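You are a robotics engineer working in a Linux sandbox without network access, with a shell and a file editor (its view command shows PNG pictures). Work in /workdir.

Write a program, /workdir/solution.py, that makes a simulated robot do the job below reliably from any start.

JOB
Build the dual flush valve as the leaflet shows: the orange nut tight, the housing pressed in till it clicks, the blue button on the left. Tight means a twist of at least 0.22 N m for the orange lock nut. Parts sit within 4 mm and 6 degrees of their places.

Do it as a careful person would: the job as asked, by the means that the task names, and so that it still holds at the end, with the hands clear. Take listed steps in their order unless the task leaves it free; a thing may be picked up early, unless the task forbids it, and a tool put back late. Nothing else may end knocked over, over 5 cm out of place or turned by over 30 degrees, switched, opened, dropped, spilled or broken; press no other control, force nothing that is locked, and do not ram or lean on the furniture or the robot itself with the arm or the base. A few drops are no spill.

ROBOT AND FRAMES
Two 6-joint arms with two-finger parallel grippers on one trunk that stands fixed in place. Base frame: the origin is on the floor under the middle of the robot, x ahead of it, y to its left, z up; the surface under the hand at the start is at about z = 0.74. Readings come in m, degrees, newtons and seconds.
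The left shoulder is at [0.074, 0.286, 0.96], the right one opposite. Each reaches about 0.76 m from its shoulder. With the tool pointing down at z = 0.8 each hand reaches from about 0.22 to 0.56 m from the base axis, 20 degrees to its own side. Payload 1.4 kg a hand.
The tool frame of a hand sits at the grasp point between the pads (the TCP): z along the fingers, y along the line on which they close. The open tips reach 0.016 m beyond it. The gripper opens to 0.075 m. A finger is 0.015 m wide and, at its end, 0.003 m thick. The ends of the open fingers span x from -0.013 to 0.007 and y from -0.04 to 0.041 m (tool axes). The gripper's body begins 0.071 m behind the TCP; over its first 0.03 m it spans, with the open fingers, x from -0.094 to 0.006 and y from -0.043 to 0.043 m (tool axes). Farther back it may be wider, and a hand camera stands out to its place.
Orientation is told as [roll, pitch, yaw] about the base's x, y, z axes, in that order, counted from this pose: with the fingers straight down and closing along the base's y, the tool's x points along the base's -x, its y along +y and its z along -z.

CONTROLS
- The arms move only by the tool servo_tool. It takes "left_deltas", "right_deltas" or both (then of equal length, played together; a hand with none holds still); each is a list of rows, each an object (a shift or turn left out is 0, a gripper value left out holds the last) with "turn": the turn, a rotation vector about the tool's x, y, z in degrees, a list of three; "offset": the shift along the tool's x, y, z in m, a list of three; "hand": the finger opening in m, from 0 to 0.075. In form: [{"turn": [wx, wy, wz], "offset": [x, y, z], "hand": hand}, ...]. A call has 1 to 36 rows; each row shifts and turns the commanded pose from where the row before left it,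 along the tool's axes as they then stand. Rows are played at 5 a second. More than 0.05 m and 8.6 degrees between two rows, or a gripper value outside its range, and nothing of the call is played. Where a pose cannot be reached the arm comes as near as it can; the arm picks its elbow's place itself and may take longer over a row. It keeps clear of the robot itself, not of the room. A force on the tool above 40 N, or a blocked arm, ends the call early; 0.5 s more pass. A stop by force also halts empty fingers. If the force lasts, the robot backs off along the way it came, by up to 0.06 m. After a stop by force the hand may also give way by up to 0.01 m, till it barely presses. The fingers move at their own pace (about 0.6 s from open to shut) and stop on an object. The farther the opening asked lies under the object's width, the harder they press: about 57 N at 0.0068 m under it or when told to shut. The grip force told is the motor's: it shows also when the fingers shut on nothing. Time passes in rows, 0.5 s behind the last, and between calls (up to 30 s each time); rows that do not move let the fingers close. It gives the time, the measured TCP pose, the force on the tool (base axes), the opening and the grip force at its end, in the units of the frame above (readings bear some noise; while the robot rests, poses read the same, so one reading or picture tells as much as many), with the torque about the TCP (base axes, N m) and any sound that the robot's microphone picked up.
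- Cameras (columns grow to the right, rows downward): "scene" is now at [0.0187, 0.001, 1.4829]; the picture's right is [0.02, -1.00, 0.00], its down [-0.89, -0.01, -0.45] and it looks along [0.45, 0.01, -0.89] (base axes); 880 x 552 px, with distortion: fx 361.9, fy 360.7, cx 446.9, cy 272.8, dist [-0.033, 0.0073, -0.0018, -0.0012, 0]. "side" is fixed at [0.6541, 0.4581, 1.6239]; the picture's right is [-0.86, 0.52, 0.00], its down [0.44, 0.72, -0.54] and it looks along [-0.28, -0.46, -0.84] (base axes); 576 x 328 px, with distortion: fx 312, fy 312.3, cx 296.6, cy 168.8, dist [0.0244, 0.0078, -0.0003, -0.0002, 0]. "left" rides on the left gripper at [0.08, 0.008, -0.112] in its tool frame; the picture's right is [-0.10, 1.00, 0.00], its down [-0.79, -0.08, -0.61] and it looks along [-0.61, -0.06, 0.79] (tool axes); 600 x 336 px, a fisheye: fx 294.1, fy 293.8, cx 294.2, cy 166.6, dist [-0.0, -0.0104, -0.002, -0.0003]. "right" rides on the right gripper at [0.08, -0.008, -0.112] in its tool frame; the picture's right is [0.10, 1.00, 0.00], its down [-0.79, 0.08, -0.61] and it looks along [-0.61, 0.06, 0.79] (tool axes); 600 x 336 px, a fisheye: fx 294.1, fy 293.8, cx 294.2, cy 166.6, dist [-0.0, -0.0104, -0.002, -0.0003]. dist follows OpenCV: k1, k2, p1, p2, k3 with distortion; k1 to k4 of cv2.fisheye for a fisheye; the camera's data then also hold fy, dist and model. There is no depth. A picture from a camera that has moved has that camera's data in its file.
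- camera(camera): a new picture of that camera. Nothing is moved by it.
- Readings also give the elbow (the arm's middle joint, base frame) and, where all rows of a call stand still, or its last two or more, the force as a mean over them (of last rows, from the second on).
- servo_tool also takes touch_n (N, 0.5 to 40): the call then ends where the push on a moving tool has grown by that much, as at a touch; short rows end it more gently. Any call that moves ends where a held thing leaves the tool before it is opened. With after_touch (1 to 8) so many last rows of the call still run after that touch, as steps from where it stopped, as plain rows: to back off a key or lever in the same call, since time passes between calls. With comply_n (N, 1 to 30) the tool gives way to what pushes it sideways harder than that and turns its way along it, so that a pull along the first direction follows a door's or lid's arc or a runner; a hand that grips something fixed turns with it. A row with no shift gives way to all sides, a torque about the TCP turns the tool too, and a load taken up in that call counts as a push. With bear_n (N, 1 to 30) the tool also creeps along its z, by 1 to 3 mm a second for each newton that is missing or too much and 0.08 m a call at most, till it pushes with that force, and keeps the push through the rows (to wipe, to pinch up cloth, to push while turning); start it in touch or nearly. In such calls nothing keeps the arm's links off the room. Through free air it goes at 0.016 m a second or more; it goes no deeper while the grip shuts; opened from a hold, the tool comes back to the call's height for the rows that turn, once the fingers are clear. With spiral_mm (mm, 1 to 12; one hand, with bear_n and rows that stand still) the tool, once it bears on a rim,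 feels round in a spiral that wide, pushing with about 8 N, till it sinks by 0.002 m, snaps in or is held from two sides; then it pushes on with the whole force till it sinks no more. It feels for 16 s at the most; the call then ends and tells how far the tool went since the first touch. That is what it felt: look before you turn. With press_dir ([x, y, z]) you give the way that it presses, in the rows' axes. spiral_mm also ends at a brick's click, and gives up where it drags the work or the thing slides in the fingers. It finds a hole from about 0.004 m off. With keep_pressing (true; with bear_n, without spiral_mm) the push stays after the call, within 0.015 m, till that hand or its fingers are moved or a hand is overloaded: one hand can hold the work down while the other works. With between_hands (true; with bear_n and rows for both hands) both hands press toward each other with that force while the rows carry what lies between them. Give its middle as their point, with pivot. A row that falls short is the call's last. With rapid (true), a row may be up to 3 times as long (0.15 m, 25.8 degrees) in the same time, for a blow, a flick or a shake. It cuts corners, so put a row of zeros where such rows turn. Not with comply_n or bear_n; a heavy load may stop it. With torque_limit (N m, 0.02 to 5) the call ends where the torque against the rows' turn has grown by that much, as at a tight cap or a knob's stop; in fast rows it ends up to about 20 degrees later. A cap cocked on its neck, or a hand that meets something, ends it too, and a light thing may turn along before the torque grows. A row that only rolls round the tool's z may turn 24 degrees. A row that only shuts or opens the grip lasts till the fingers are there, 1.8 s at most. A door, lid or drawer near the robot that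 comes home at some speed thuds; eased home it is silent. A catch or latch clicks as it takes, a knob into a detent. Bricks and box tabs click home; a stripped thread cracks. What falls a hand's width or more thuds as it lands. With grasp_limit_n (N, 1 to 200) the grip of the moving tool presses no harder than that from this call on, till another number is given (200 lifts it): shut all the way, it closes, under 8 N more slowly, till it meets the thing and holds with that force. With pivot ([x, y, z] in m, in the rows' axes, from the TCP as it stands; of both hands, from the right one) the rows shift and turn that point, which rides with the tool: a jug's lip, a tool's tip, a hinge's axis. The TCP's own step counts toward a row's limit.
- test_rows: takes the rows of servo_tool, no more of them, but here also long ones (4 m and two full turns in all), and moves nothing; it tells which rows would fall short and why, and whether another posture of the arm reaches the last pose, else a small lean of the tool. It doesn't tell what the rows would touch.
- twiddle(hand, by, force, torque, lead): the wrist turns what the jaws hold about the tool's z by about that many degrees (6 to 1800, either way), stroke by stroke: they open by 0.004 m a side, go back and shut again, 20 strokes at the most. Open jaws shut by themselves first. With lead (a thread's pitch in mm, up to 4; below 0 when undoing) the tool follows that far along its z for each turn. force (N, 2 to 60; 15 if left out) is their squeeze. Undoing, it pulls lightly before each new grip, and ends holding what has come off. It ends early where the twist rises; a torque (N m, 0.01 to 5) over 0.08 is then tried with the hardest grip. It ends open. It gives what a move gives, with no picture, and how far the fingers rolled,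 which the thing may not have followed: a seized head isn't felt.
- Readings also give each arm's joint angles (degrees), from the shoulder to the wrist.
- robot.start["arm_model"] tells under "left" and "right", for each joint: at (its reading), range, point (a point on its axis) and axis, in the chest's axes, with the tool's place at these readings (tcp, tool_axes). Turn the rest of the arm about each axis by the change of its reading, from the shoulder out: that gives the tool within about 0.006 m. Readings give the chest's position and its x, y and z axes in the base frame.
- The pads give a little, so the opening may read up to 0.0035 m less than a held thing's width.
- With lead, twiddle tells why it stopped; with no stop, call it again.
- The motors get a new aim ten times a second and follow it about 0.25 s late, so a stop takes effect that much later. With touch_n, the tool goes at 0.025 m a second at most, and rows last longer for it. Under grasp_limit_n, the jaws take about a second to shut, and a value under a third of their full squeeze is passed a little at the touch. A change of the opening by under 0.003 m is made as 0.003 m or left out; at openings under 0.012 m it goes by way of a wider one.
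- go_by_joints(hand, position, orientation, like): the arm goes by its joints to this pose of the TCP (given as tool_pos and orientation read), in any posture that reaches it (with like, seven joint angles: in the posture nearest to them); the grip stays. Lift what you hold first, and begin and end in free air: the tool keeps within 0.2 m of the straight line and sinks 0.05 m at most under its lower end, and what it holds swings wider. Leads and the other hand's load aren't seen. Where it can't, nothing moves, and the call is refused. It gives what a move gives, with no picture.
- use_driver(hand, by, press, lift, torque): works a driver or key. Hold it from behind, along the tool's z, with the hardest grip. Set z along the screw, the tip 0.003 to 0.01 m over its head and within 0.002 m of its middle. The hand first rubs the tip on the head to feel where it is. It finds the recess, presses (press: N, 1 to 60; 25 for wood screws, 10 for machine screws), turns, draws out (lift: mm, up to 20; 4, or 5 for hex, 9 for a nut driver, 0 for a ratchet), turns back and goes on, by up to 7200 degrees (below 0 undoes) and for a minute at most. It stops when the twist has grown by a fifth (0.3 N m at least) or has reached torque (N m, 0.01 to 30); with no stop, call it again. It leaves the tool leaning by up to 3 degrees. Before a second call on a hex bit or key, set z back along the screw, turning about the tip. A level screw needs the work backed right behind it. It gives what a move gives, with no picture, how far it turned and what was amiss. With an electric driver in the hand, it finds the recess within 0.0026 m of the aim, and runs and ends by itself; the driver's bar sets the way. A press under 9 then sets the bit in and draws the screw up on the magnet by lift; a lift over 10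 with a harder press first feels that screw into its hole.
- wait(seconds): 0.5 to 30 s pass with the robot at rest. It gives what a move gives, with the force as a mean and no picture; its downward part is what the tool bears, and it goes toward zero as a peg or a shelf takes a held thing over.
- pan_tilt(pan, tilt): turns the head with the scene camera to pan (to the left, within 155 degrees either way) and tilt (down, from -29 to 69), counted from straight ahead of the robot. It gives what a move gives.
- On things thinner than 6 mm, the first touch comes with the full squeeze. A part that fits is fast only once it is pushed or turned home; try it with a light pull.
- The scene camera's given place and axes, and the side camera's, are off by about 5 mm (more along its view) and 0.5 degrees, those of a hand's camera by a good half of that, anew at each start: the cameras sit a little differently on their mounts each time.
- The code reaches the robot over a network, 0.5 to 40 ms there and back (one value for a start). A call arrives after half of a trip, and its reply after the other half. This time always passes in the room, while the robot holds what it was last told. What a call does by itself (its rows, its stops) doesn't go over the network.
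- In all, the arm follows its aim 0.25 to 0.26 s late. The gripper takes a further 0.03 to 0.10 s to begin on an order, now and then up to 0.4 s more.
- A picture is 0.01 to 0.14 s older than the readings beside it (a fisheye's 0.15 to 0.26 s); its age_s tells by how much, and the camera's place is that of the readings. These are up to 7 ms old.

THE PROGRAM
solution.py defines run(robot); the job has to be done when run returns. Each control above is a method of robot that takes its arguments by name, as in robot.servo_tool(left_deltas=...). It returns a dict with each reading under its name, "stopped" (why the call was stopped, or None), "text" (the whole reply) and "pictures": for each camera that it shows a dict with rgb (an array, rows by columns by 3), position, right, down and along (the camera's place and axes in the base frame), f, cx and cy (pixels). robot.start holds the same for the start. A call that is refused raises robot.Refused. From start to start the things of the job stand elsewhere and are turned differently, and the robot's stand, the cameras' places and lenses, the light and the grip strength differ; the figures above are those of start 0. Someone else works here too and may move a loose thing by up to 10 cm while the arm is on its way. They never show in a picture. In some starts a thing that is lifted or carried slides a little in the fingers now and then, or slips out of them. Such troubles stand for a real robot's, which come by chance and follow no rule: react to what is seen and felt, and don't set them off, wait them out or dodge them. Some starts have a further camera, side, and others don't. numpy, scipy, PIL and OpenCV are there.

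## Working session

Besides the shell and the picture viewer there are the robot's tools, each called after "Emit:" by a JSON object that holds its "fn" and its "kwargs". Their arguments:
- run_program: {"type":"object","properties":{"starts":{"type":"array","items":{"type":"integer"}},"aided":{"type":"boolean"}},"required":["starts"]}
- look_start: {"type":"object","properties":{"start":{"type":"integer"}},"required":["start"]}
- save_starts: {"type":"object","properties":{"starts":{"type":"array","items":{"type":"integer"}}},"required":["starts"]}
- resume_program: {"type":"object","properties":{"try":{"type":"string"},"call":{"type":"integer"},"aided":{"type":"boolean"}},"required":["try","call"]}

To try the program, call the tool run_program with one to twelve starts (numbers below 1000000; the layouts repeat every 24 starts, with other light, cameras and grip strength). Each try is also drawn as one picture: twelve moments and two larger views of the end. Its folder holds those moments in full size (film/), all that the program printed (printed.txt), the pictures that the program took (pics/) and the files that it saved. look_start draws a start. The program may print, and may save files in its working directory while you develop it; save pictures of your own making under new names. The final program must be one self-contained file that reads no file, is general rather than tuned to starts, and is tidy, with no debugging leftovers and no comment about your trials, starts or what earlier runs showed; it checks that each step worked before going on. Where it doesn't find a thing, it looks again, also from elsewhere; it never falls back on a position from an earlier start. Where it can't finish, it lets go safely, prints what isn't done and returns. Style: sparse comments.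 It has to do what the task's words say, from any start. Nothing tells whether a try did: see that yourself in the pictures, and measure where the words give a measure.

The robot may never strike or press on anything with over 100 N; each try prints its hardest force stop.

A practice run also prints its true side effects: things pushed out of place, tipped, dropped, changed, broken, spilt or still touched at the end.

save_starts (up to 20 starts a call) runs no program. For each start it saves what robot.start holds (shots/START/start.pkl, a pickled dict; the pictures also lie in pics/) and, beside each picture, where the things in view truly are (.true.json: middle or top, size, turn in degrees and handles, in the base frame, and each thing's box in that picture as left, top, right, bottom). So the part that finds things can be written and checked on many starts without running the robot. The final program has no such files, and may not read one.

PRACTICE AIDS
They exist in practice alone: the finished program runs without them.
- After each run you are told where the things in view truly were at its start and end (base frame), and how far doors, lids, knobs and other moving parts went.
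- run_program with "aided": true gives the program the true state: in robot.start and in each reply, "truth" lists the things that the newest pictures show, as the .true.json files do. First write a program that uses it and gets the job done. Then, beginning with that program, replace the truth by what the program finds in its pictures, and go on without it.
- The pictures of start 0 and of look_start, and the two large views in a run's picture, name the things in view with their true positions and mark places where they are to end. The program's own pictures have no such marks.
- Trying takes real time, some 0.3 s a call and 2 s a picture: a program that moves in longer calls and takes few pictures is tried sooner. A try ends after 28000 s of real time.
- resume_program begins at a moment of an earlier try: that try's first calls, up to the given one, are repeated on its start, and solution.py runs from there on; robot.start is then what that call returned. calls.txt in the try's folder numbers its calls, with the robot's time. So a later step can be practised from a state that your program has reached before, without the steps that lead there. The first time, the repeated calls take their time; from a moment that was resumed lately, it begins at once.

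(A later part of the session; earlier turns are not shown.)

```bash
cd /workdir && cat src/e_scene.py src/f_find.py
```

```text
# ---------------------------------------------------------------- what is known of the scene

def spread(centre, sizes, origin):
    """Nudges of a frame at origin that shift and turn it about the pose centre by these mm and degrees."""
    r = centre[:3, :3]
    swing = np.cross(r.T, origin - centre[:3, 3]).T
    return np.block([[r, swing], [np.zeros((3, 3)), r]]) * (np.array(sizes) * np.repeat([MM, DEG], 3))


class Fixture:
    def __init__(self, shape, state):
        self.shape, self.state, self.parent = shape, state, None

    @property
    def pose(self):
        return upright((self.state[0], self.state[1], BOARD_Z), self.state[2])


ROUND = 24


class Part:
    """A part rides on its parent: the board, the outlet, another part or an arm. Measures are given in mm and N.

    seat: its place in the outlet's frame; gates: its heights there when it meets a guide; grips: rows of height,
    width and the azimuths from which the fingers may come; play: how far it may miss its guides; sway: how far it
    may shift and lean once seated; drop: how far over its seat it is let go; snug: whether it is a push fit.
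    """

    def __init__(self, name, shape, tint, symmetry, seat, gates, grips, guides=(),
                 play=0.8, sway=(0.4, 0.7), drop=0, squeeze=18, snug=False):
        self.name, self.shape, self.tint, self.symmetry = name, shape, tint, symmetry
        self.seat, self.gates, self.drop = pose(np.array(seat) * MM), np.atleast_1d(gates) * MM, drop * MM
        self.entry, self.bottom, self.height = self.gates[0], self.seat[2, 3], shape.skin[:, 2].max()
        self.grips, self.guides, self.play, self.sway, self.squeeze, self.snug = grips, guides, play, sway, squeeze, snug
        self.parent = self.local = None
        self.pressed = False

    @property
    def pose(self):
        return self.parent.pose @ self.local

    @property
    def level(self):
        """How high its foot is over the board."""
        return self.pose[2, 3] - BOARD_Z

    def attach(self, parent, world):
        self.parent, self.local = parent, inv(parent.pose) @ world

    def follow(self, fit):
        self.local = inv(fit.poses.get(self.parent, self.parent.pose)) @ fit.poses[self]


def valve_parts():
    """The parts in the leaflet's order."""
    around, across, square = range(0, 360, 15), (90, 270), (0, 90, 180, 270)
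    seal = Part("red seal", seal_shape(), "red", ROUND, (0, 0, 30.8), 70, [(15, 24, around)], squeeze=5, snug=True)
    tube = Part("overflow tube", tube_shape(), "grey", ROUND, (0, 0, 45.8), 70, [(g, 20, around) for g in (55, 68)],
                squeeze=30, snug=True)
    green = Part("green float", float_shape(20), "green", ROUND, (0, 0, 51.5), 125.8, [(14, 35, around)], [tube])
    blue = Part("blue float", float_shape(30), "blue", ROUND, (0, 0, 71.5), 125.8, [(18, 35, around)], [tube])
    cage = Part("cage", cage_shape(), "pale", ROUND, (0, 0, 35.5), 101.5, [(75, 43, around)], [blue], 0.7)
    nut = Part("orange nut", nut_shape(), "orange", ROUND, (0, 0, 35.5), 102.5, [(19, 57.4, around)], [cage], 0.6)
    legs = [Part(name, leg_shape(), "pale", ROUND, (0, y, 19), 34.8, [(g, 12, around) for g in (85, 110)], (), 0.8, (0.1, 1))
            for name, y in (("left leg", SOCKET_Y), ("right leg", -SOCKET_Y))]
    bridge = Part("bridge", bridge_shape(), "pale", 2, (0, 0, 141), 155, [(g, 32, across) for g in (9, 12)], legs,
                  0.55, (1.5, 0.7), squeeze=25)
    housing = Part("button housing", housing_shape(), "pale", 2, (0, 0, 144), 152, [(20, 34, across), (20, 60, (0, 180))],
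                   [bridge], 0.55, (1.5, 0.7), squeeze=45, snug=True)
    buttons = [Part(tint + " button", button_shape(dot), tint, 4, (0, y, 130), (156, 142), [(47, 22.4, square)], [housing],
                    0.6, drop=8) for tint, dot, y in (("blue", 6.5, 13.8), ("green", 3.5, -13.8))]
    return [seal, tube, green, blue, cage, nut, *legs, bridge, housing, *buttons]


SOUND = 0.42


class Scene:
    """One Kalman filter over both arms' errors and the places of board and outlet."""

    def __init__(self, robot):
        self.robot = robot
        self.state = np.r_[np.zeros(2 * ERRORS), 0.46, 0.03, 0, 0.46, 0.03, 0]
        self.arms = [Arm(robot, hand, self.state[ERRORS * i:][:ERRORS]) for i, hand in enumerate(HANDS)]
        self.arms[0].other, self.arms[1].other = self.arms[::-1]
        self.cov = block_diag(*(arm.prior() for arm in self.arms), np.zeros((6, 6)))
        self.board, self.outlet = Fixture(board_shape(), self.state[-6:-3]), Fixture(outlet_shape(), self.state[-3:])
        self.anchors = self.arms + [self.board, self.outlet]
        self.parts, self.blind = valve_parts(), True
        self.loosen((60, 2), (1, 0.3))

    def loosen(self, together, apart, play=0):
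        """Allows for board and outlet having moved by these mm and degrees, and for more play in the joints."""
        for sizes, who in ((together, [[1, 1], [1, 1]]), (apart, [[0, 0], [0, 1]])):
            self.cov[-6:, -6:] += np.kron(who, np.diag([sizes[0] * MM, sizes[0] * MM, sizes[1] * DEG]) ** 2)
        for i in range(2):
            self.cov[ERRORS * i:, ERRORS * i:][PLAY, PLAY] += np.diag(play * PLAY_SPREAD) ** 2

    def shoot(self, arm):
        picture = Picture(self.robot.camera(camera=arm.hand)["pictures"][arm.hand])
        picture.arm, picture.width, picture.mount = arm, arm.width, arm.mount
        q = inverse(arm.hand, picture.told @ inv(arm.told_mount))
        arm.q = arm.q if q is None else q
        picture.camera = inv(self.board.pose) @ arm.pose @ arm.mount
        return picture

    def age(self):
        """Forgets the play of the joints as far as they have moved."""
        keep, fresh = np.ones(len(self.state)), np.zeros(len(self.state))
        for i, arm in enumerate(self.arms):
            share = np.exp(-np.abs(arm.q - arm.q_seen) / (12 * DEG) - 0.02)
            keep[ERRORS * i:][PLAY], fresh[ERRORS * i:][PLAY] = share, (1 - share ** 2) * PLAY_SPREAD ** 2
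            arm.q_seen = arm.q
        self.state *= keep
        self.cov = self.cov * np.outer(keep, keep) + np.diag(fresh)
        self.loosen((0.05, 0.02), (0.05, 0.03))

    def _nudges(self, change):
        """How a change of the state would nudge the anchors."""
        before, kept = [a.pose for a in self.anchors], self.state.copy()
        self.state += change
        after = [a.pose for a in self.anchors]
        self.state[:] = kept
        return np.concatenate([gap(a, b) for a, b in zip(after, before)])

    def screens(self, things, place):
        out = [(thing, thing.shape, place(thing), 1 * MM) for thing in things]
        return out + [(arm, gripper_solid(round(arm.width / MM)), place(arm), 1.5 * MM) for arm in self.arms]

    def fit(self, pictures, free=None, tries=60):
        """Fits board, outlet and the free parts, each with its spread, to new pictures. Nothing is taken over yet."""
        free = free or {}
        values, vectors = np.linalg.eigh(self.cov)
        root = vectors * np.sqrt(np.maximum(values, 0))
        u, s, vt = np.linalg.svd(np.array([self._nudges(1e-3 * c) for c in root.T]).T / 1e-3, full_matrices=False)
        things = self.anchors + list(free)
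        known = [self.board, self.outlet] + [part for part in self.parts if part.parent]
        start = {thing: thing.pose for thing in self.anchors}

        def world(thing, x):
            base = start[thing] if thing in start else world(thing.parent, x) @ thing.local
            return nudge(base, x[6 * things.index(thing):][:6]) if thing in things else base

        terms = []
        for picture in pictures:
            def place(thing, arm=picture.arm):
                return lambda x: inv(world(arm, x) @ arm.mount) @ world(thing, x)
            screens = self.screens(known, place)
            for thing in things[2:]:
                others = [screen[1:] for screen in screens if screen[0] is not thing]
                terms.append(Term(picture, thing.shape, place(thing), others, thing=thing))
        fit = Fit(terms, block_diag((u * s)[:, :18], *free.values()), tries)
        fit.gain, fit.poses = root @ vt[:18].T, {thing: world(thing, fit.x) for thing in things}
        return fit

    def accept(self, fit):
        self.state += fit.gain @ fit.z[:18]
        self.cov -= fit.gain @ (np.eye(18) - np.linalg.inv(fit.info)[:18, :18]) @ fit.gain.T
        for thing in fit.poses:
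            if thing.parent:
                thing.follow(fit)
        for term in fit.terms:
            term.picture.camera = inv(fit.poses[self.board]) @ fit.poses[term.picture.arm] @ term.picture.arm.mount

    def fit_mount(self, arm, pictures):
        """Finds how the camera sits from pictures of the fingers."""
        terms = [Term(picture, finger_edges(picture.width), lambda x: inv(nudge(arm.told_mount, x))) for picture in pictures]
        fit = Fit(terms, np.repeat([3 * MM, 0.3 * DEG], 3))
        arm.mount = nudge(arm.told_mount, fit.x)
        return fit.support > 0.5

    def mouth(self, part):
        """The part's pose as it meets its guides, where these stand now."""
        if not part.guides:
            return self.outlet.pose @ pose((*part.seat[:2, 3], part.entry))
        tops = np.array([apply(guide.pose, guide.height * UP) for guide in part.guides])
        yaw = yaw_of(self.outlet.pose)
        if len(tops) == 2:
            yaw = np.arctan2(tops[1, 0] - tops[0, 0], tops[0, 1] - tops[1, 1])
        elif part.symmetry != ROUND:
            yaw += wrap(yaw_of(part.guides[0].pose) - yaw, np.pi)
        return upright((*tops.mean(0)[:2], BOARD_Z + part.entry), yaw) @ pose((*part.seat[:2, 3], 0))

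    def course(self, part, level):
        """Where the part belongs at this height on its way from its guides' mouth to its seat."""
        place = raised(self.mouth(part), level - part.entry)
        share = 0 if part.drop else np.clip((part.entry - level) / min(40 * MM, part.entry - part.bottom), 0, 1)
        return nudge(place, share * gap(self.outlet.pose @ part.seat, place) * (1, 1, 0, 0, 0, 1))

    def threaded(self, part):
        """Whether the part is on its guides."""
        off = gap(part.pose, self.course(part, part.level))
        return part.bottom - 8 * MM < part.level < part.entry - 1.5 * MM and np.hypot(*off[:2]) < 14 * MM and lean_of(part.pose) < 14 * DEG

    def misplaced(self, part):
        """How far the part's foot or top is from its seat."""
        seat = self.course(part, part.bottom)
        off = (part.pose - seat) @ np.array([[0, 0, 0, 1], [0, 0, min(part.height, 80 * MM), 1]]).T
        return max(np.hypot(*off[:2]).max(), abs(off[2, 0]))

    def agreement(self, fit, picture):
        """How well the picture shows board and outlet where the fit has laid them; 1 if it shows little of them."""
        things = (self.board, self.outlet)
        return fit.backing(*things, picture=picture) if fit.count(*things, picture=picture) > 60 else 1.0

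    def mend(self, picture, agreement):
        """Searches more widely in a picture that does not agree with the scene."""
        kept = self.cov.copy()
        self.loosen((3, 1), (2, 2), 3)
        fit = self.fit([picture], tries=400)
        if max(agreement + 0.07, 0.33) < self.agreement(fit, picture) < 1:
            self.accept(fit)
            return True
        self.cov = kept.copy()
        self.loosen((10, 1), (50, 12))
        if agreement < 0.3 and self.sight(picture):
            return True
        self.cov = kept
        return False

    def sight(self, picture):
        """Finds the outlet by its yellow strip."""
        arm, kept, best = picture.arm, (self.state.copy(), self.cov.copy()), (0.0, None)
        ends = (STRIP + [[0, 30, 0], [0, -30, 0]]) * MM

        def expected(change):
            self.state += change
            pixels = picture.project(apply(inv(arm.pose @ arm.mount) @ self.outlet.pose, ends)).ravel()
            self.state -= change
            return pixels

        for pixels in strip_ends(picture, arm.pose @ arm.mount):
            for _ in range(4):
                here = expected(0)
                slopes = np.array([expected(step) - here for step in 1e-5 * np.eye(len(self.state))]).T / 1e-5
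                gain = self.cov @ slopes.T @ np.linalg.inv(slopes @ self.cov @ slopes.T + 9 * np.eye(4))
                self.state[:] = kept[0] + gain @ (pixels.ravel() - here + slopes @ (self.state - kept[0]))
            self.cov -= gain @ slopes @ self.cov
            fit = self.fit([picture], tries=200)
            if fit.count(self.outlet) > 120 and fit.backing(self.outlet) > max(best[0], 0.4):
                self.accept(fit)
                best = fit.backing(self.outlet), (self.state.copy(), self.cov.copy(), picture.camera)
            self.state[:], self.cov = kept[0], kept[1].copy()
        if best[1]:
            self.state[:], self.cov, picture.camera = best[1]
        return best[1] is not None


def strip_ends(picture, camera):
    """For each yellow patch of about the strip's size, the pixels of its left and right end."""
    red, green, blue = np.moveaxis(picture.rgb, 2, 0)
    yellow = (np.minimum(red, green) - blue) / (np.maximum(red, green) + 20)
    raised = yellow - cv2.morphologyEx(yellow, cv2.MORPH_OPEN, np.ones((25, 25), np.uint8))
    labels, count = ndimage.label((raised > 0.2) & (green > 0.65 * red) & (red > 0.8 * green))
    for label in 1 + np.flatnonzero(np.bincount(labels.ravel())[1:] > 40):
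        pixels = np.argwhere(labels == label)[:, ::-1]
        rays = picture.rays(pixels) @ camera[:3, :3].T
        spots = camera[:3, 3] + rays * ((BOARD_Z + STRIP[2] * MM - camera[2, 3]) / np.minimum(rays[:, 2:], -0.1))
        middle = spots.mean(0)
        sizes, axes = np.linalg.eigh(np.cov(spots[:, :2].T))
        width, length = np.sqrt(12 * np.abs(sizes))
        if 0.04 < length < 0.08 and 0.005 < width < 0.018 and middle[0] < 0.62:
            half = np.r_[axes[:, 1], 0] * np.sign(axes[1, 1]) * length / 2
            yield picture.project(apply(inv(camera), [middle + half, middle - half]))
# ---------------------------------------------------------------- finding loose parts

TILE = 40 * MM
TILES = [np.array([x, y, 0]) * TILE for x in np.arange(-6, 5) + 0.25 for y in np.arange(-13, 14)]
SPOTS = np.array([(x, y, 0) for x in np.arange(-4.5, 5) for y in np.arange(-4.5, 5)]) * TILE / 10
BOARD_MIDDLE, BOARD_HALF = np.array([MAT_X, 0]) * MM, np.array([0.150, 0.390])


def ground(points):
    """The height of table, board or outlet plate under these points, in the board's frame."""
    on_board, on_plate = (np.abs(points[..., :2] - BOARD_MIDDLE) < BOARD_HALF), np.abs(points[..., :2]) < (0.055, 0.075)
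    return np.where(on_board.all(-1), STRIP[2] * MM * on_plate.all(-1), TABLE_Z - BOARD_Z)


def resting(shape, turn, spots):
    """The spots raised so that the shape, turned so, stands on the ground there."""
    skin = shape.skin @ turn.T
    skin = skin[skin[:, 2] < skin[:, 2].min() + 10 * MM]
    return spots + UP * ((ground(spots[:, None] + skin) - skin[:, 2]).max(1) - spots[:, 2])[:, None]


def tints(picture):
    """Masks of the colours that parts have, judged against the mat."""
    mat = np.array([(x, y, 0) for x in np.arange(-0.14, 0.11, 0.02) for y in np.arange(-0.36, 0.37, 0.02)])
    pixels = picture.project(apply(inv(picture.camera), mat))
    seen = picture.colours(pixels)[picture.shows(pixels, picture.clear)]
    level = np.percentile(seen, 40, axis=0) + 1 if len(seen) > 20 else np.array([46.0, 42.0, 38.0])
    rgb = picture.rgb * (level.mean() / level) + 6
    r, g, b = np.moveaxis(rgb, 2, 0)
    grey = rgb.min(2) > 0.74 * rgb.max(2)
    return {"red": (r > 2.2 * g) & (r > 2.2 * b), "orange": (r > 1.4 * g) & (r > 2.3 * b) & (g > 1.3 * b),
            "green": (g > 1.3 * r) & (g > 1.3 * b), "blue": (b > 1.5 * r) & (b > 1.25 * g),
            "grey": grey, "pale": grey & (g > 1.7 * level.mean())}


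def edge_maps(picture):
    """For eight directions, how much more of an edge than usual runs near each pixel."""
    dx, dy = (cv2.Sobel(picture.rgb, cv2.CV_32F, *order) / 8 for order in ((1, 0), (0, 1)))
    floor, whole = 2.5 + 0.03 * picture.rgb.mean(2), np.sqrt((dx ** 2 + dy ** 2).sum(2))
    v, u = np.indices(whole.shape, np.float32)
    maps = []
    for c, s in zip(np.cos(np.arange(8) * np.pi / 8).tolist(), np.sin(np.arange(8) * np.pi / 8).tolist()):
        size = np.linalg.norm(c * dx + s * dy, axis=2)
        beside = np.maximum(*(cv2.remap(size, u + k * c, v + k * s, cv2.INTER_LINEAR) for k in (-1, 1)))
        edge = np.maximum(size - floor, 0) / (size + floor) * (size >= beside) * (size > 0.9 * whole)
        edge = cv2.GaussianBlur(cv2.dilate(np.sqrt(edge), np.ones((3, 3), np.uint8)), (0, 0), 0.8)
        maps.append((edge - 0.7 * cv2.blur(edge, (25, 25)) - 0.1) * picture.clear)
    return np.array(maps, np.float16)


def prepare(picture):
    """Marks what the picture shows beside its own gripper, and in which colours."""
    v, u = np.mgrid[1:picture.free.shape[0]:3, 1:picture.free.shape[1]:3]
    far = apply(picture.mount, picture.rays(np.c_[u.ravel(), v.ravel()]))
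    hidden = gripper_solid(round(picture.width / MM)).hides(picture.mount[:3, 3], far, 2 * MM).reshape(u.shape)
    picture.clear = picture.free * (1 - cv2.resize(hidden.astype(np.uint8), picture.free.shape[::-1]))
    picture.tints = {name: cv2.dilate(mask.astype(np.uint8), np.ones((2, 2), np.uint8)) * picture.clear
                     for name, mask in tints(picture).items()}
    return picture


@lru_cache(None)
def template(shape, direction):
    """Some of the shape's edge points, and as many a little farther along, as seen from that direction."""
    eye = shape.middle + 0.35 * unit(np.array(direction, float))
    rows = shape.outline(eye)
    rows = rows[~shape.hides(eye, rows[:, :3], -0.25 * MM)]
    rows = rows[np.linspace(0, len(rows) - 1, min(len(rows), 80)).astype(int)]
    return np.vstack([rows[:, :3], rows[:, :3] + 1e-4 * rows[:, 3:6], shape.core]), len(rows)


def pixel_index(picture, pixels):
    height, width = picture.free.shape
    return np.clip(pixels[..., 1] + 0.5, 0, height - 1).astype(int), np.clip(pixels[..., 0] + 0.5, 0, width - 1).astype(int)


def tint_share(part, pictures, place):
    """The share of the part's material that has its colour, if it stands at this place."""
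    hits = seen = 0
    for picture in pictures:
        index = pixel_index(picture, picture.project(apply(inv(picture.camera) @ place, part.shape.core)))
        hits, seen = hits + picture.tints[part.tint][index].sum(), seen + picture.clear[index].sum()
    return hits / (seen + 1)


def trust(fit, part):
    """How well edges and colour show the part where the fit has laid it."""
    hits = seen = 1
    for term in fit.terms:
        if term.thing is part:
            pixels, keep = term.in_view(part.shape.core, fit.x)
            mask = term.picture.tints["grey" if part.tint == "pale" else part.tint]
            hits, seen = hits + mask[pixel_index(term.picture, pixels[keep])].sum(), seen + keep.sum()
    return fit.backing(part) * (0.3 + 0.7 * hits / seen) * min(fit.count(part) / 30, 1)


def views_of(pictures, point, most=5):
    """The pictures that show this point from nearest."""
    views = []
    for picture in pictures:
        seen = apply(inv(picture.camera), point)
        if np.linalg.norm(seen) < 0.55 and picture.shows(picture.project(seen), picture.clear):
            views.append((np.linalg.norm(seen), len(views), picture))
    return [view[2] for view in sorted(views)[:most]]


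def attitudes(part, tile, rests):
    """The ways in which the part may lie on this tile."""
    beyond = np.abs(tile[:2] - BOARD_MIDDLE) - BOARD_HALF
    edge = np.eye(3)[beyond.argmax()] * np.sign(tile[beyond.argmax()])
    leans = [0, 11, 22] if abs(beyond.max()) < 0.6 * TILE + 15 * MM else [0]
    for rest in map(rot, np.radians(rests)):
        if part.symmetry == ROUND and abs(rest[2, 2]) > 0.99:
            yaws = [0]
        else:
            period = 2 * np.pi / (part.symmetry if abs(rest[2, 2]) > 0.99 else 1)
            yaws = np.linspace(0, period, int(period * part.shape.radius / (7 * MM)) + 1, endpoint=False)
        for yaw, lean in product(yaws, leans):
            yield rot(np.cross(UP, edge) * lean * DEG) @ rot(UP * yaw) @ rest


def scan(part, tile, turn, views):
    """The spot on a tile at which the part, turned so, matches best."""
    spots = resting(part.shape, turn, tile + SPOTS - turn @ part.shape.middle)
    base, score = pose(spots.mean(0), turn), 0
    for picture in views:
        seen = inv(picture.camera) @ base
        points, n = template(part.shape, tuple(np.rint(5 * unit(inv(seen)[:3, 3] - part.shape.middle))))
        pixels = picture.project(apply(seen, points))
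        along = pixels[n:2 * n] - pixels[:n]
        bins = np.rint(np.arctan2(along[:, 0], -along[:, 1]) * 8 / np.pi).astype(int) % 8
        middles = picture.project(apply(inv(picture.camera), np.vstack([base[:3, 3], spots]) + turn @ part.shape.middle))
        shifts = (middles[1:] - middles[0])[:, None]
        score += picture.edges[(bins, *pixel_index(picture, pixels[:n] + shifts))].mean(1, dtype=float)
        index = pixel_index(picture, pixels[2 * n:] + shifts)
        score += 0.3 * (picture.tints[part.tint][index] - 0.8 * picture.clear[index]).mean(1)
    return score.max() / (len(views) + 1), pose(spots[score.argmax()], turn)


def refine(part, place, pictures, known, grounded=True):
    """The pose near place that fits best, and how convincing it is."""
    def seen(i, at):
        return lambda x: inv(views[i].camera @ pose(x[6 + 3 * i:][:3])) @ at(x)

    def here(x):
        return nudge(place, x[:6])

    views = views_of(pictures, apply(place, part.shape.middle))
    if not views:
        return 0.0, place
    terms = [Term(picture, part.shape, seen(i, here), [(s, seen(i, lambda x, t=t: t), MM) for s, t in known],
                  picture.clear, thing=part) for i, picture in enumerate(views)]
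    sizes = spread(place @ pose(part.shape.middle), (3, 3, 3, 5, 5, 5), place[:3, 3])
    fit = Fit(terms, block_diag(sizes, np.eye(3 * len(views)) * 0.8 * MM), 50)
    found = here(fit.x)
    afloat = grounded * abs(resting(part.shape, found[:3, :3], found[None, :3, 3])[0, 2] - found[2, 3])
    weight = fit.count(part) / (fit.count(part) + 40) / (1 + (afloat / (12 * MM)) ** 2)
    return fit.backing(part) * tint_share(part, views, found) * weight, found


def overlaps(shape, place, known):
    core = apply(place, shape.core)
    return any((other.distance(apply(inv(at), core)) < 0).mean() > 0.15 for other, at in known)


def search(part, pictures, known, rests, tiles=TILES):
    """The part's most convincing place in the board's frame; known lists the shapes and places of other things."""
    for picture in pictures:
        if picture.edges is None:
            picture.edges = edge_maps(picture)
    guesses = []
    for tile in tiles:
        views = views_of(pictures, tile + 10 * MM * UP, 4)
        column = (tile + 1.5 * SPOTS)[:, None] + np.outer(np.linspace(-6, 22, 5) * MM, UP)
        votes = [p.tints[part.tint][pixel_index(p, p.project(apply(inv(p.camera), column)))] for p in views]
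        if views and (np.mean(votes, axis=0) > 0.6).sum() > 5:
            guesses += [scan(part, tile, turn, views) for turn in attitudes(part, tile, rests)]
    tried, results = [], [(0.0, None)]
    for _, place in sorted(guesses, key=lambda guess: -guess[0])[:200]:
        ends = apply(place, part.shape.middle + np.outer([-1, 1], part.shape.middle * UP))
        if all(np.abs(ends - other).max() > 9 * MM for other in tried) and not overlaps(part.shape, place, known):
            tried.append(ends)
            results.append(refine(part, place, pictures, known))
            if len(tried) == 6:
                break
    return max(results, key=lambda result: result[0])
```

```bash
cd /workdir && cat src/g_plan.py src/h_eyes.py
```

```text
# ---------------------------------------------------------------- free space

ROOM = Shape().box(1500, 1500, 600, TABLE_Z / MM).box(300, 600, 600, 870, (-145, 0)).tube(40, 800, 1500, 0, (0, 0))
SHOULDERS = Shape().tube(70, 860, 1010, 0, (60, 300)).tube(70, 860, 1010, 0, (60, -300))
LEAFLET = Shape().box(4, 330, 0, 330)
UNSEEN = Shape().box(220, 500, 0, 140)
RAISE = np.array([0, -1.0, 0, 1.0, 0, 0])
TRAVEL_GAP = 22 * MM


class Space:
    """The obstacles that one arm has to mind, as they stand now."""

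    def __init__(self, scene, arm, other=True, moved=None):
        self.arm = arm
        places = {part: part.pose for part in scene.parts if part.parent and part.parent not in scene.arms}
        places.update(moved or {})
        self.solids = [(thing.shape, thing.pose) for thing in (scene.board, scene.outlet)]
        self.solids += [(part.shape, place) for part, place in places.items() if place is not None]
        self.solids += [(ROOM, np.eye(4)), (LEAFLET, scene.board.pose @ pose((0.145, 0, -0.009), rot((0, 32 * DEG, 0))))]
        if scene.blind:
            self.solids.append((UNSEEN, scene.board.pose))
        self.solids = [(shape, inv(place), apply(place, shape.middle)) for shape, place in self.solids]
        self.rival = self.outline(arm.other, arm.other.q, arm.other.width) if other else None

    @staticmethod
    def outline(arm, q, width):
        balls = arm.balls(q, width)
        if arm.held:
            skin = apply(arm.true(q) @ arm.held.local, arm.held.shape.skin)
            balls = np.vstack([np.c_[skin, np.zeros(len(skin))], balls])
        return balls

    def clearance(self, q, width, loaded=True, enough=30 * MM):
        balls = self.outline(self.arm, q, width) if loaded else self.arm.balls(q, width)
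        points, radii = balls[:, :3], balls[:, 3]
        least = min(enough, (SHOULDERS.distance(points[:-LINKS]) - radii[:-LINKS]).min())
        for shape, back, middle in self.solids:
            near = np.linalg.norm(points - middle, axis=1) - radii < shape.radius + least
            if near.any():
                least = min(least, (shape.distance(apply(back, points[near])) - radii[near]).min())
        if self.rival is not None:
            apart = cdist(points[::-2], self.rival[::-2, :3]) - radii[::-2, None] - self.rival[::-2, 3]
            least = min(least, apart.min() - 25 * MM)
        return least

    def route(self, goal):
        """A path of readings to goal that rises as far as it takes to keep clear, or None."""
        arm = self.arm
        ends = [(arm.true(q)[:3, 3], self.clearance(q, arm.width)) for q in (arm.q, goal)]
        rises = np.radians([0, 5, 10, 16, 24, 34])
        for a, b in sorted(product(rises, rises), key=sum):
            corners = np.clip([arm.q, arm.q + a * RAISE, goal + b * RAISE, goal], *(LIMITS.T + [[2 * DEG], [-2 * DEG]]))
            path = np.vstack([between(p, q) for p, q in zip(corners, corners[1:])])
            for q in path[np.argsort(np.arange(len(path)) % 5, kind="stable")]:
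                here = arm.true(q)[:3, 3]
                need = min(TRAVEL_GAP, *(free + 0.15 * np.linalg.norm(here - end) - 3 * MM for end, free in ends))
                if self.clearance(q, arm.width) < need:
                    break
            else:
                return path
        return None


def between(a, b):
    """Readings from a to b, one for each row, that start and end gently."""
    size = np.max(np.abs(b - a) / np.radians([4, 3.5, 4, 6, 7, 10]))
    share = np.linspace(0, 1, int(1.4 * size + 2.5) if size > 0.02 else 1)[1:, None]
    return a + (b - a) * (0.4 * share + 0.3 * (1 - np.cos(np.pi * share)))


def awkward(q):
    """How far a posture is from a comfortable one."""
    slack = np.minimum(q - LIMITS[:, 0], LIMITS[:, 1] - q) / np.radians([20, 20, 35, 14, 35, 25])
    return 3 * np.sum(np.maximum(1 - slack, 0) ** 2) + 0.25 * (q[4] - np.pi / 2) ** 2 + 0.15 * q[5] ** 2


def viewpoint(space, target, distances, slopes, cost, ray=20 * DEG):
    """Readings that put target in the camera's clear view; cost(eye, azimuth) ranks them."""
    arm, options = space.arm, []
    for distance, slope, azimuth in product(distances, np.radians(slopes), np.radians(np.arange(-150, 151, 15))):
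        eye = target - distance * (heading(azimuth) * np.sin(slope) - UP * np.cos(slope))
        turn = attitude(azimuth, slope - ray)
        q = arm.solve(pose(eye - turn @ arm.mount[:3, 3], turn), 2)
        if q is not None:
            options.append((awkward(q) + cost(eye, azimuth), q))
    for _, q in sorted(options, key=lambda option: option[0]):
        if space.clearance(q, OPEN) > TRAVEL_GAP:
            yield q


# ---------------------------------------------------------------- grasps

CONTACT = pose(np.array([-1, 0, 10]) * MM)
TAKE_GAP, GIVE_GAP = 14 * MM, 7 * MM
HOVER = 35 * MM
TILTS = np.radians([-30, -15, 0, 10, 20, 30, 40, 50, 60, 75])


def fits(space, tool, width, opening, lift, spare=1.6):
    """A cost for holding something of this width with the tool there, or None if there is no room."""
    arm = space.arm
    q, above, over = (arm.solve(raised(tool, height), spare) for height in (0, 10 * MM, lift))
    if q is None or above is None or over is None:
        return None
    near = min(space.clearance(q, w, False, 3 * MM) for w in (width, opening))
    if near < (spare - 1.2) * 2 * MM:
        return None
    room = space.clearance(above, opening, False, 10 * MM)
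    return None if room < 1.5 * spare * MM else 3 * (1 - room / (10 * MM)) ** 2 + (1 - near / (3 * MM)) ** 2


def ranked(arm, tools):
    """Cost and pose of the tool poses that the arm reaches, the most comfortable first."""
    postures = [(arm.solve(tool, 0.5), tool) for tool in tools]
    return sorted(((awkward(q), tool) for q, tool in postures if q is not None), key=lambda option: option[0])


def best_fit(space, options, *sizes):
    best = (np.inf, None)
    for cost, tool in options:
        if cost < best[0]:
            extra = fits(space, tool, *sizes)
            if extra is not None and cost + extra < best[0]:
                best = (cost + extra, tool)
    return best


def spins(part, place):
    return [place @ upright((0, 0, 0), 2 * np.pi * k / part.symmetry) for k in range(part.symmetry)]


def plan_grasp(scene, part, goals, lift, spare=1.6):
    """Arm, tool pose and width of the best grasp with which the part can also be set down at a goal, or None."""
    plans, top = [], apply(part.pose, part.shape.skin)[:, 2].max()
    for arm in scene.arms:
        space = Space(scene, arm, False, {part: None})
        for (height, width, azimuths), tilt in product(part.grips, TILTS):
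            holds = [pose(UP * height * MM, attitude(a * DEG, tilt)) @ inv(CONTACT) for a in azimuths]
            for group in [holds] if part.symmetry in (ROUND, 4) else [[hold] for hold in holds]:
                takes = ranked(arm, [part.pose @ hold for hold in group])
                gives = takes and ranked(arm, [spin @ group[0] for goal in goals for spin in spins(part, goal)])
                if gives:
                    base = 0.5 * (tilt - 15 * DEG) ** 2
                    plans.append((base + takes[0][0] + gives[0][0], base, space, takes, gives, width * MM))
    best = (np.inf, None)
    for least, base, space, takes, gives, width in sorted(plans, key=lambda plan: plan[0]):
        if least < best[0]:
            over = max(50 * MM, top - takes[0][1][2, 3] + 35 * MM)
            take, tool = best_fit(space, takes, width, min(width + TAKE_GAP, OPEN), over, spare)
            cost = base + take + (best_fit(space, gives, width, width + GIVE_GAP, lift, spare)[0] if take < best[0] else 0)
            if cost < best[0]:
                best = (cost, (space.arm, tool, width))
    return best[1]


def plan_setting(scene, part, spare=1.6):
    """The best grasp with which the part can be taken from where it is to its seat, or None."""
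    goal = raised(scene.outlet.pose @ part.seat, part.drop)
    return plan_grasp(scene, part, [goal], part.entry - part.bottom - part.drop + HOVER, spare)


def plan_hold(space, part, place, lift):
    """The best tool pose that puts the held part at this place, turned as its symmetry allows, or None."""
    arm = space.arm
    options = ranked(arm, [spin @ inv(part.local) for spin in spins(part, place)])
    return best_fit(space, options, arm.width, min(arm.width + GIVE_GAP, OPEN), lift, 0.6)[1]


def free_spots(scene, part):
    """Points on the board with room for the part, those before the outlet first."""
    spots = apply(scene.board.pose, np.array(list(product(range(-130, 71, 40), range(-320, 321, 40), [0]))) * MM)
    things = [scene.outlet] + [other for other in scene.parts if other.parent and other is not part]
    skins = [apply(thing.pose, thing.shape.skin) for thing in things] + [apply(scene.board.pose, np.c_[PEGS + HOLDERS, [0] * 4] * MM)]
    room = cdist(spots[:, :2], np.vstack(skins)[:, :2]).min(1)
    spots = spots[room > np.hypot(*part.shape.skin[:, :2].T).max() + 35 * MM]
    return sorted(spots, key=lambda spot: np.linalg.norm(spot[:2] - (0.36, scene.outlet.pose[1, 3] / 2)))


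def berths(scene, part):
    """Upright places on the board from which the part can be taken to its seat."""
    kept = part.parent, part.local
    yaws = np.arange(0, 2 * np.pi / part.symmetry - 0.01, 30 * DEG)
    for spot, yaw in product(free_spots(scene, part)[:14], yaws):
        part.attach(scene.board, upright(spot, yaw))
        plan = plan_setting(scene, part, 2.0)
        part.parent, part.local = kept
        if plan:
            yield upright(spot, yaw)
# ---------------------------------------------------------------- looking around

# Where each arm looks, from the outlet and toward its own side, and from which azimuth.
SURVEY = (((0, 0), -45), ((-0.14, 0.22), 0), ((-0.02, 0.25), 15), ((0.1, 0.22), 0), ((-0.1, 0.36), 0), ((-0.02, 0.12), -75))
WIDER = (((-0.18, 0.04), -40), ((0.07, 0.06), -25), ((0.02, 0.42), 30), ((-0.12, 0.1), -100))
STANDING = [(0, 0, 0)]
FALLEN = [(0, 90, 0), (0, 180, 0), (90, 0, 0)]
SURE, FAINT = 0.3, 0.15


class Eyes:
    """Moves the arms through free space and keeps the scene up to date."""

    def __init__(self, robot):
        self.scene = Scene(robot)
        self.arms, self.parts = self.scene.arms, self.scene.parts
        self.lost, self.surveys = set(self.arms), 0

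    def go(self, arm, tool):
        q = arm.solve(tool, 0.2)
        if q is None:
            raise Misfit("the %s arm does not reach" % arm.hand)
        self.park(arm.other)
        path = Space(self.scene, arm).route(q)
        if path is None:
            raise Trouble("no free way for the %s arm" % arm.hand)
        arm.follow(path)

    def park(self, arm):
        home = arm.solve(pose((0.30, 0.36 * SIDE[arm.hand], 1.02), attitude(0, 45 * DEG)))
        path = Space(self.scene, arm).route(home) if np.abs(home - arm.q).max() > 5 * DEG else None
        if path is not None:
            arm.follow(path)

    def calibrate(self):
        for arm in self.arms + self.arms:
            self.park(arm)
        for arm in self.arms:
            shots = []
            for opening in (0.04, OPEN):
                arm.set_fingers(opening)
                shots.append(self.scene.shoot(arm))
            self.scene.fit_mount(arm, shots)

    def shoot(self, arms):
        pictures = [self.scene.shoot(arm) for arm in arms]
        self.scene.age()
        for picture in pictures:
            if picture.arm in self.lost and self.scene.sight(picture):
                self.lost.remove(picture.arm)
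        return [prepare(picture) for picture in pictures if picture.arm not in self.lost]

    def digest(self, pictures, free, doubted=()):
        """Takes in the pictures; gives those of the free parts that are not about where they were thought to be."""
        scene = self.scene
        fit = scene.fit(pictures, free)
        agreements = [scene.agreement(fit, picture) for picture in pictures]
        if any([scene.mend(*pair) for pair in zip(pictures, agreements) if pair[1] < SOUND]):
            fit = scene.fit(pictures, free)
        for part in free:
            if trust(fit, part) < (0.55 if part in doubted else 0.27):
                wide = scene.fit(pictures, {part: 4 * free[part]}, 250)
                if trust(wide, part) > max(trust(fit, part) + 0.06, 0.22):
                    part.follow(wide)
                    fit = scene.fit(pictures, free)
        missing = [part for part in free if trust(fit, part) < FAINT]
        if missing:
            fit = scene.fit(pictures, {part: free[part] for part in free if part not in missing})
        scene.accept(fit)
        return missing

    def look(self, arms, free=None, doubted=()):
        return self.digest(self.shoot(arms), free or {}, doubted)

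    def view(self, arm, target, azimuth):
        def cost(eye, way):
            return 4 * (way - azimuth) ** 2 + 3 * np.linalg.norm(eye - target) + 4 * abs(np.linalg.norm((eye - target)[:2]) - 0.2)

        arm.opening = OPEN
        space = Space(self.scene, arm)
        for q in islice(viewpoint(space, target, (0.36, 0.4), (15, 25, 35, 45), cost), 6):
            path = space.route(q)
            if path is not None:
                arm.follow(path)
                pictures = self.shoot([arm])
                if pictures:
                    self.digest(pictures, {})
                return pictures
        return []

    def survey(self):
        """Pictures of the whole board, from other places each time."""
        pictures, turn = [], (0, 25, -25)[self.surveys % 3]
        self.scene.blind = True
        try:
            for arm in self.arms:
                side = SIDE[arm.hand]
                self.park(arm.other)
                for (x, y), azimuth in SURVEY + WIDER * (self.surveys > 0):
                    pictures += self.view(arm, apply(self.scene.board.pose, (x, y * side, 0)), (azimuth + turn) * side * DEG)
            self.park(self.arms[1])
        finally:
            self.scene.blind, self.surveys = False, self.surveys + 1
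        if self.lost:
            raise Trouble("the outlet was not found")
        return pictures

    def known(self, but):
        """Shapes and places, in the board's frame, of the other things that stand somewhere."""
        back = inv(self.scene.board.pose)
        things = [self.scene.board, self.scene.outlet] + [p for p in self.parts if p.parent and p.parent not in self.arms]
        return [(thing.shape, back @ thing.pose) for thing in things if thing is not but]

    def identify(self, pictures, wanted):
        """Checks the loose parts and looks for those whose place is not known; the wanted one may be on its guides."""
        scene = self.scene
        for part in self.parts:
            if part.parent is scene.board and refine(part, part.local, pictures, self.known(part))[0] < SURE:
                part.parent = None
        for part in sorted(self.parts, key=lambda part: (part.tint in ("pale", "grey"), -part.height)):
            if part.parent:
                continue
            known, found = self.known(part), (0.0, None)
            for at in HOLDERS if "leg" in part.name else ():
                place = pose(np.r_[at, 0] * MM)
                if found[0] < SURE and not overlaps(part.shape, place, known):
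                    found = refine(part, place, pictures, known)
            for rests in (STANDING, FALLEN[:2 if part.symmetry == ROUND else 3]):
                if found[0] < SURE:
                    found = max(found, search(part, pictures, known, rests), key=lambda result: result[0])
            if found[0] > FAINT:
                part.parent, part.local = scene.board, level(part.shape, found[1])
            if part is wanted and found[0] < SURE:
                places = [scene.course(part, height) for height in np.arange(part.bottom, part.entry + 5 * MM, 6 * MM)]
                score, place = max((refine(part, inv(scene.board.pose) @ place, pictures, known, False) for place in places),
                                   key=lambda result: result[0])
                if score > max(found[0], FAINT):
                    part.attach(scene.outlet, scene.board.pose @ place)

    def locate(self, parts, wanted=None):
        for _ in range(3):
            if not all(part.parent for part in parts):
                self.identify(self.survey(), wanted)


def level(shape, place):
    """The place made exactly upright and put on the ground, if it nearly is so."""
    if lean_of(place) > 5.5 * DEG:
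        return place
    return upright((*place[:2, 3], ground(apply(place, shape.middle))), yaw_of(place))


def lying_spread(part):
    on_ground = lean_of(part.local) < 0.1 * DEG and part.level < 1 * MM
    sizes = (4, 4, 0.5, 0, 0, 4) if on_ground else (4, 4, 2, 3, 3, 3)
    return spread(upright(apply(part.pose, part.shape.middle)), sizes, part.pose[:3, 3])


def held_spread(part):
    return spread(part.parent.pose @ CONTACT, (2, 0.5, 2, 1.5, 4, 1.5), part.pose[:3, 3])


def seated_spread(part, height=0.1):
    shift, lean = part.sway
    return spread(part.pose, (shift, shift, height, lean, lean, 1), part.pose[:3, 3])
```

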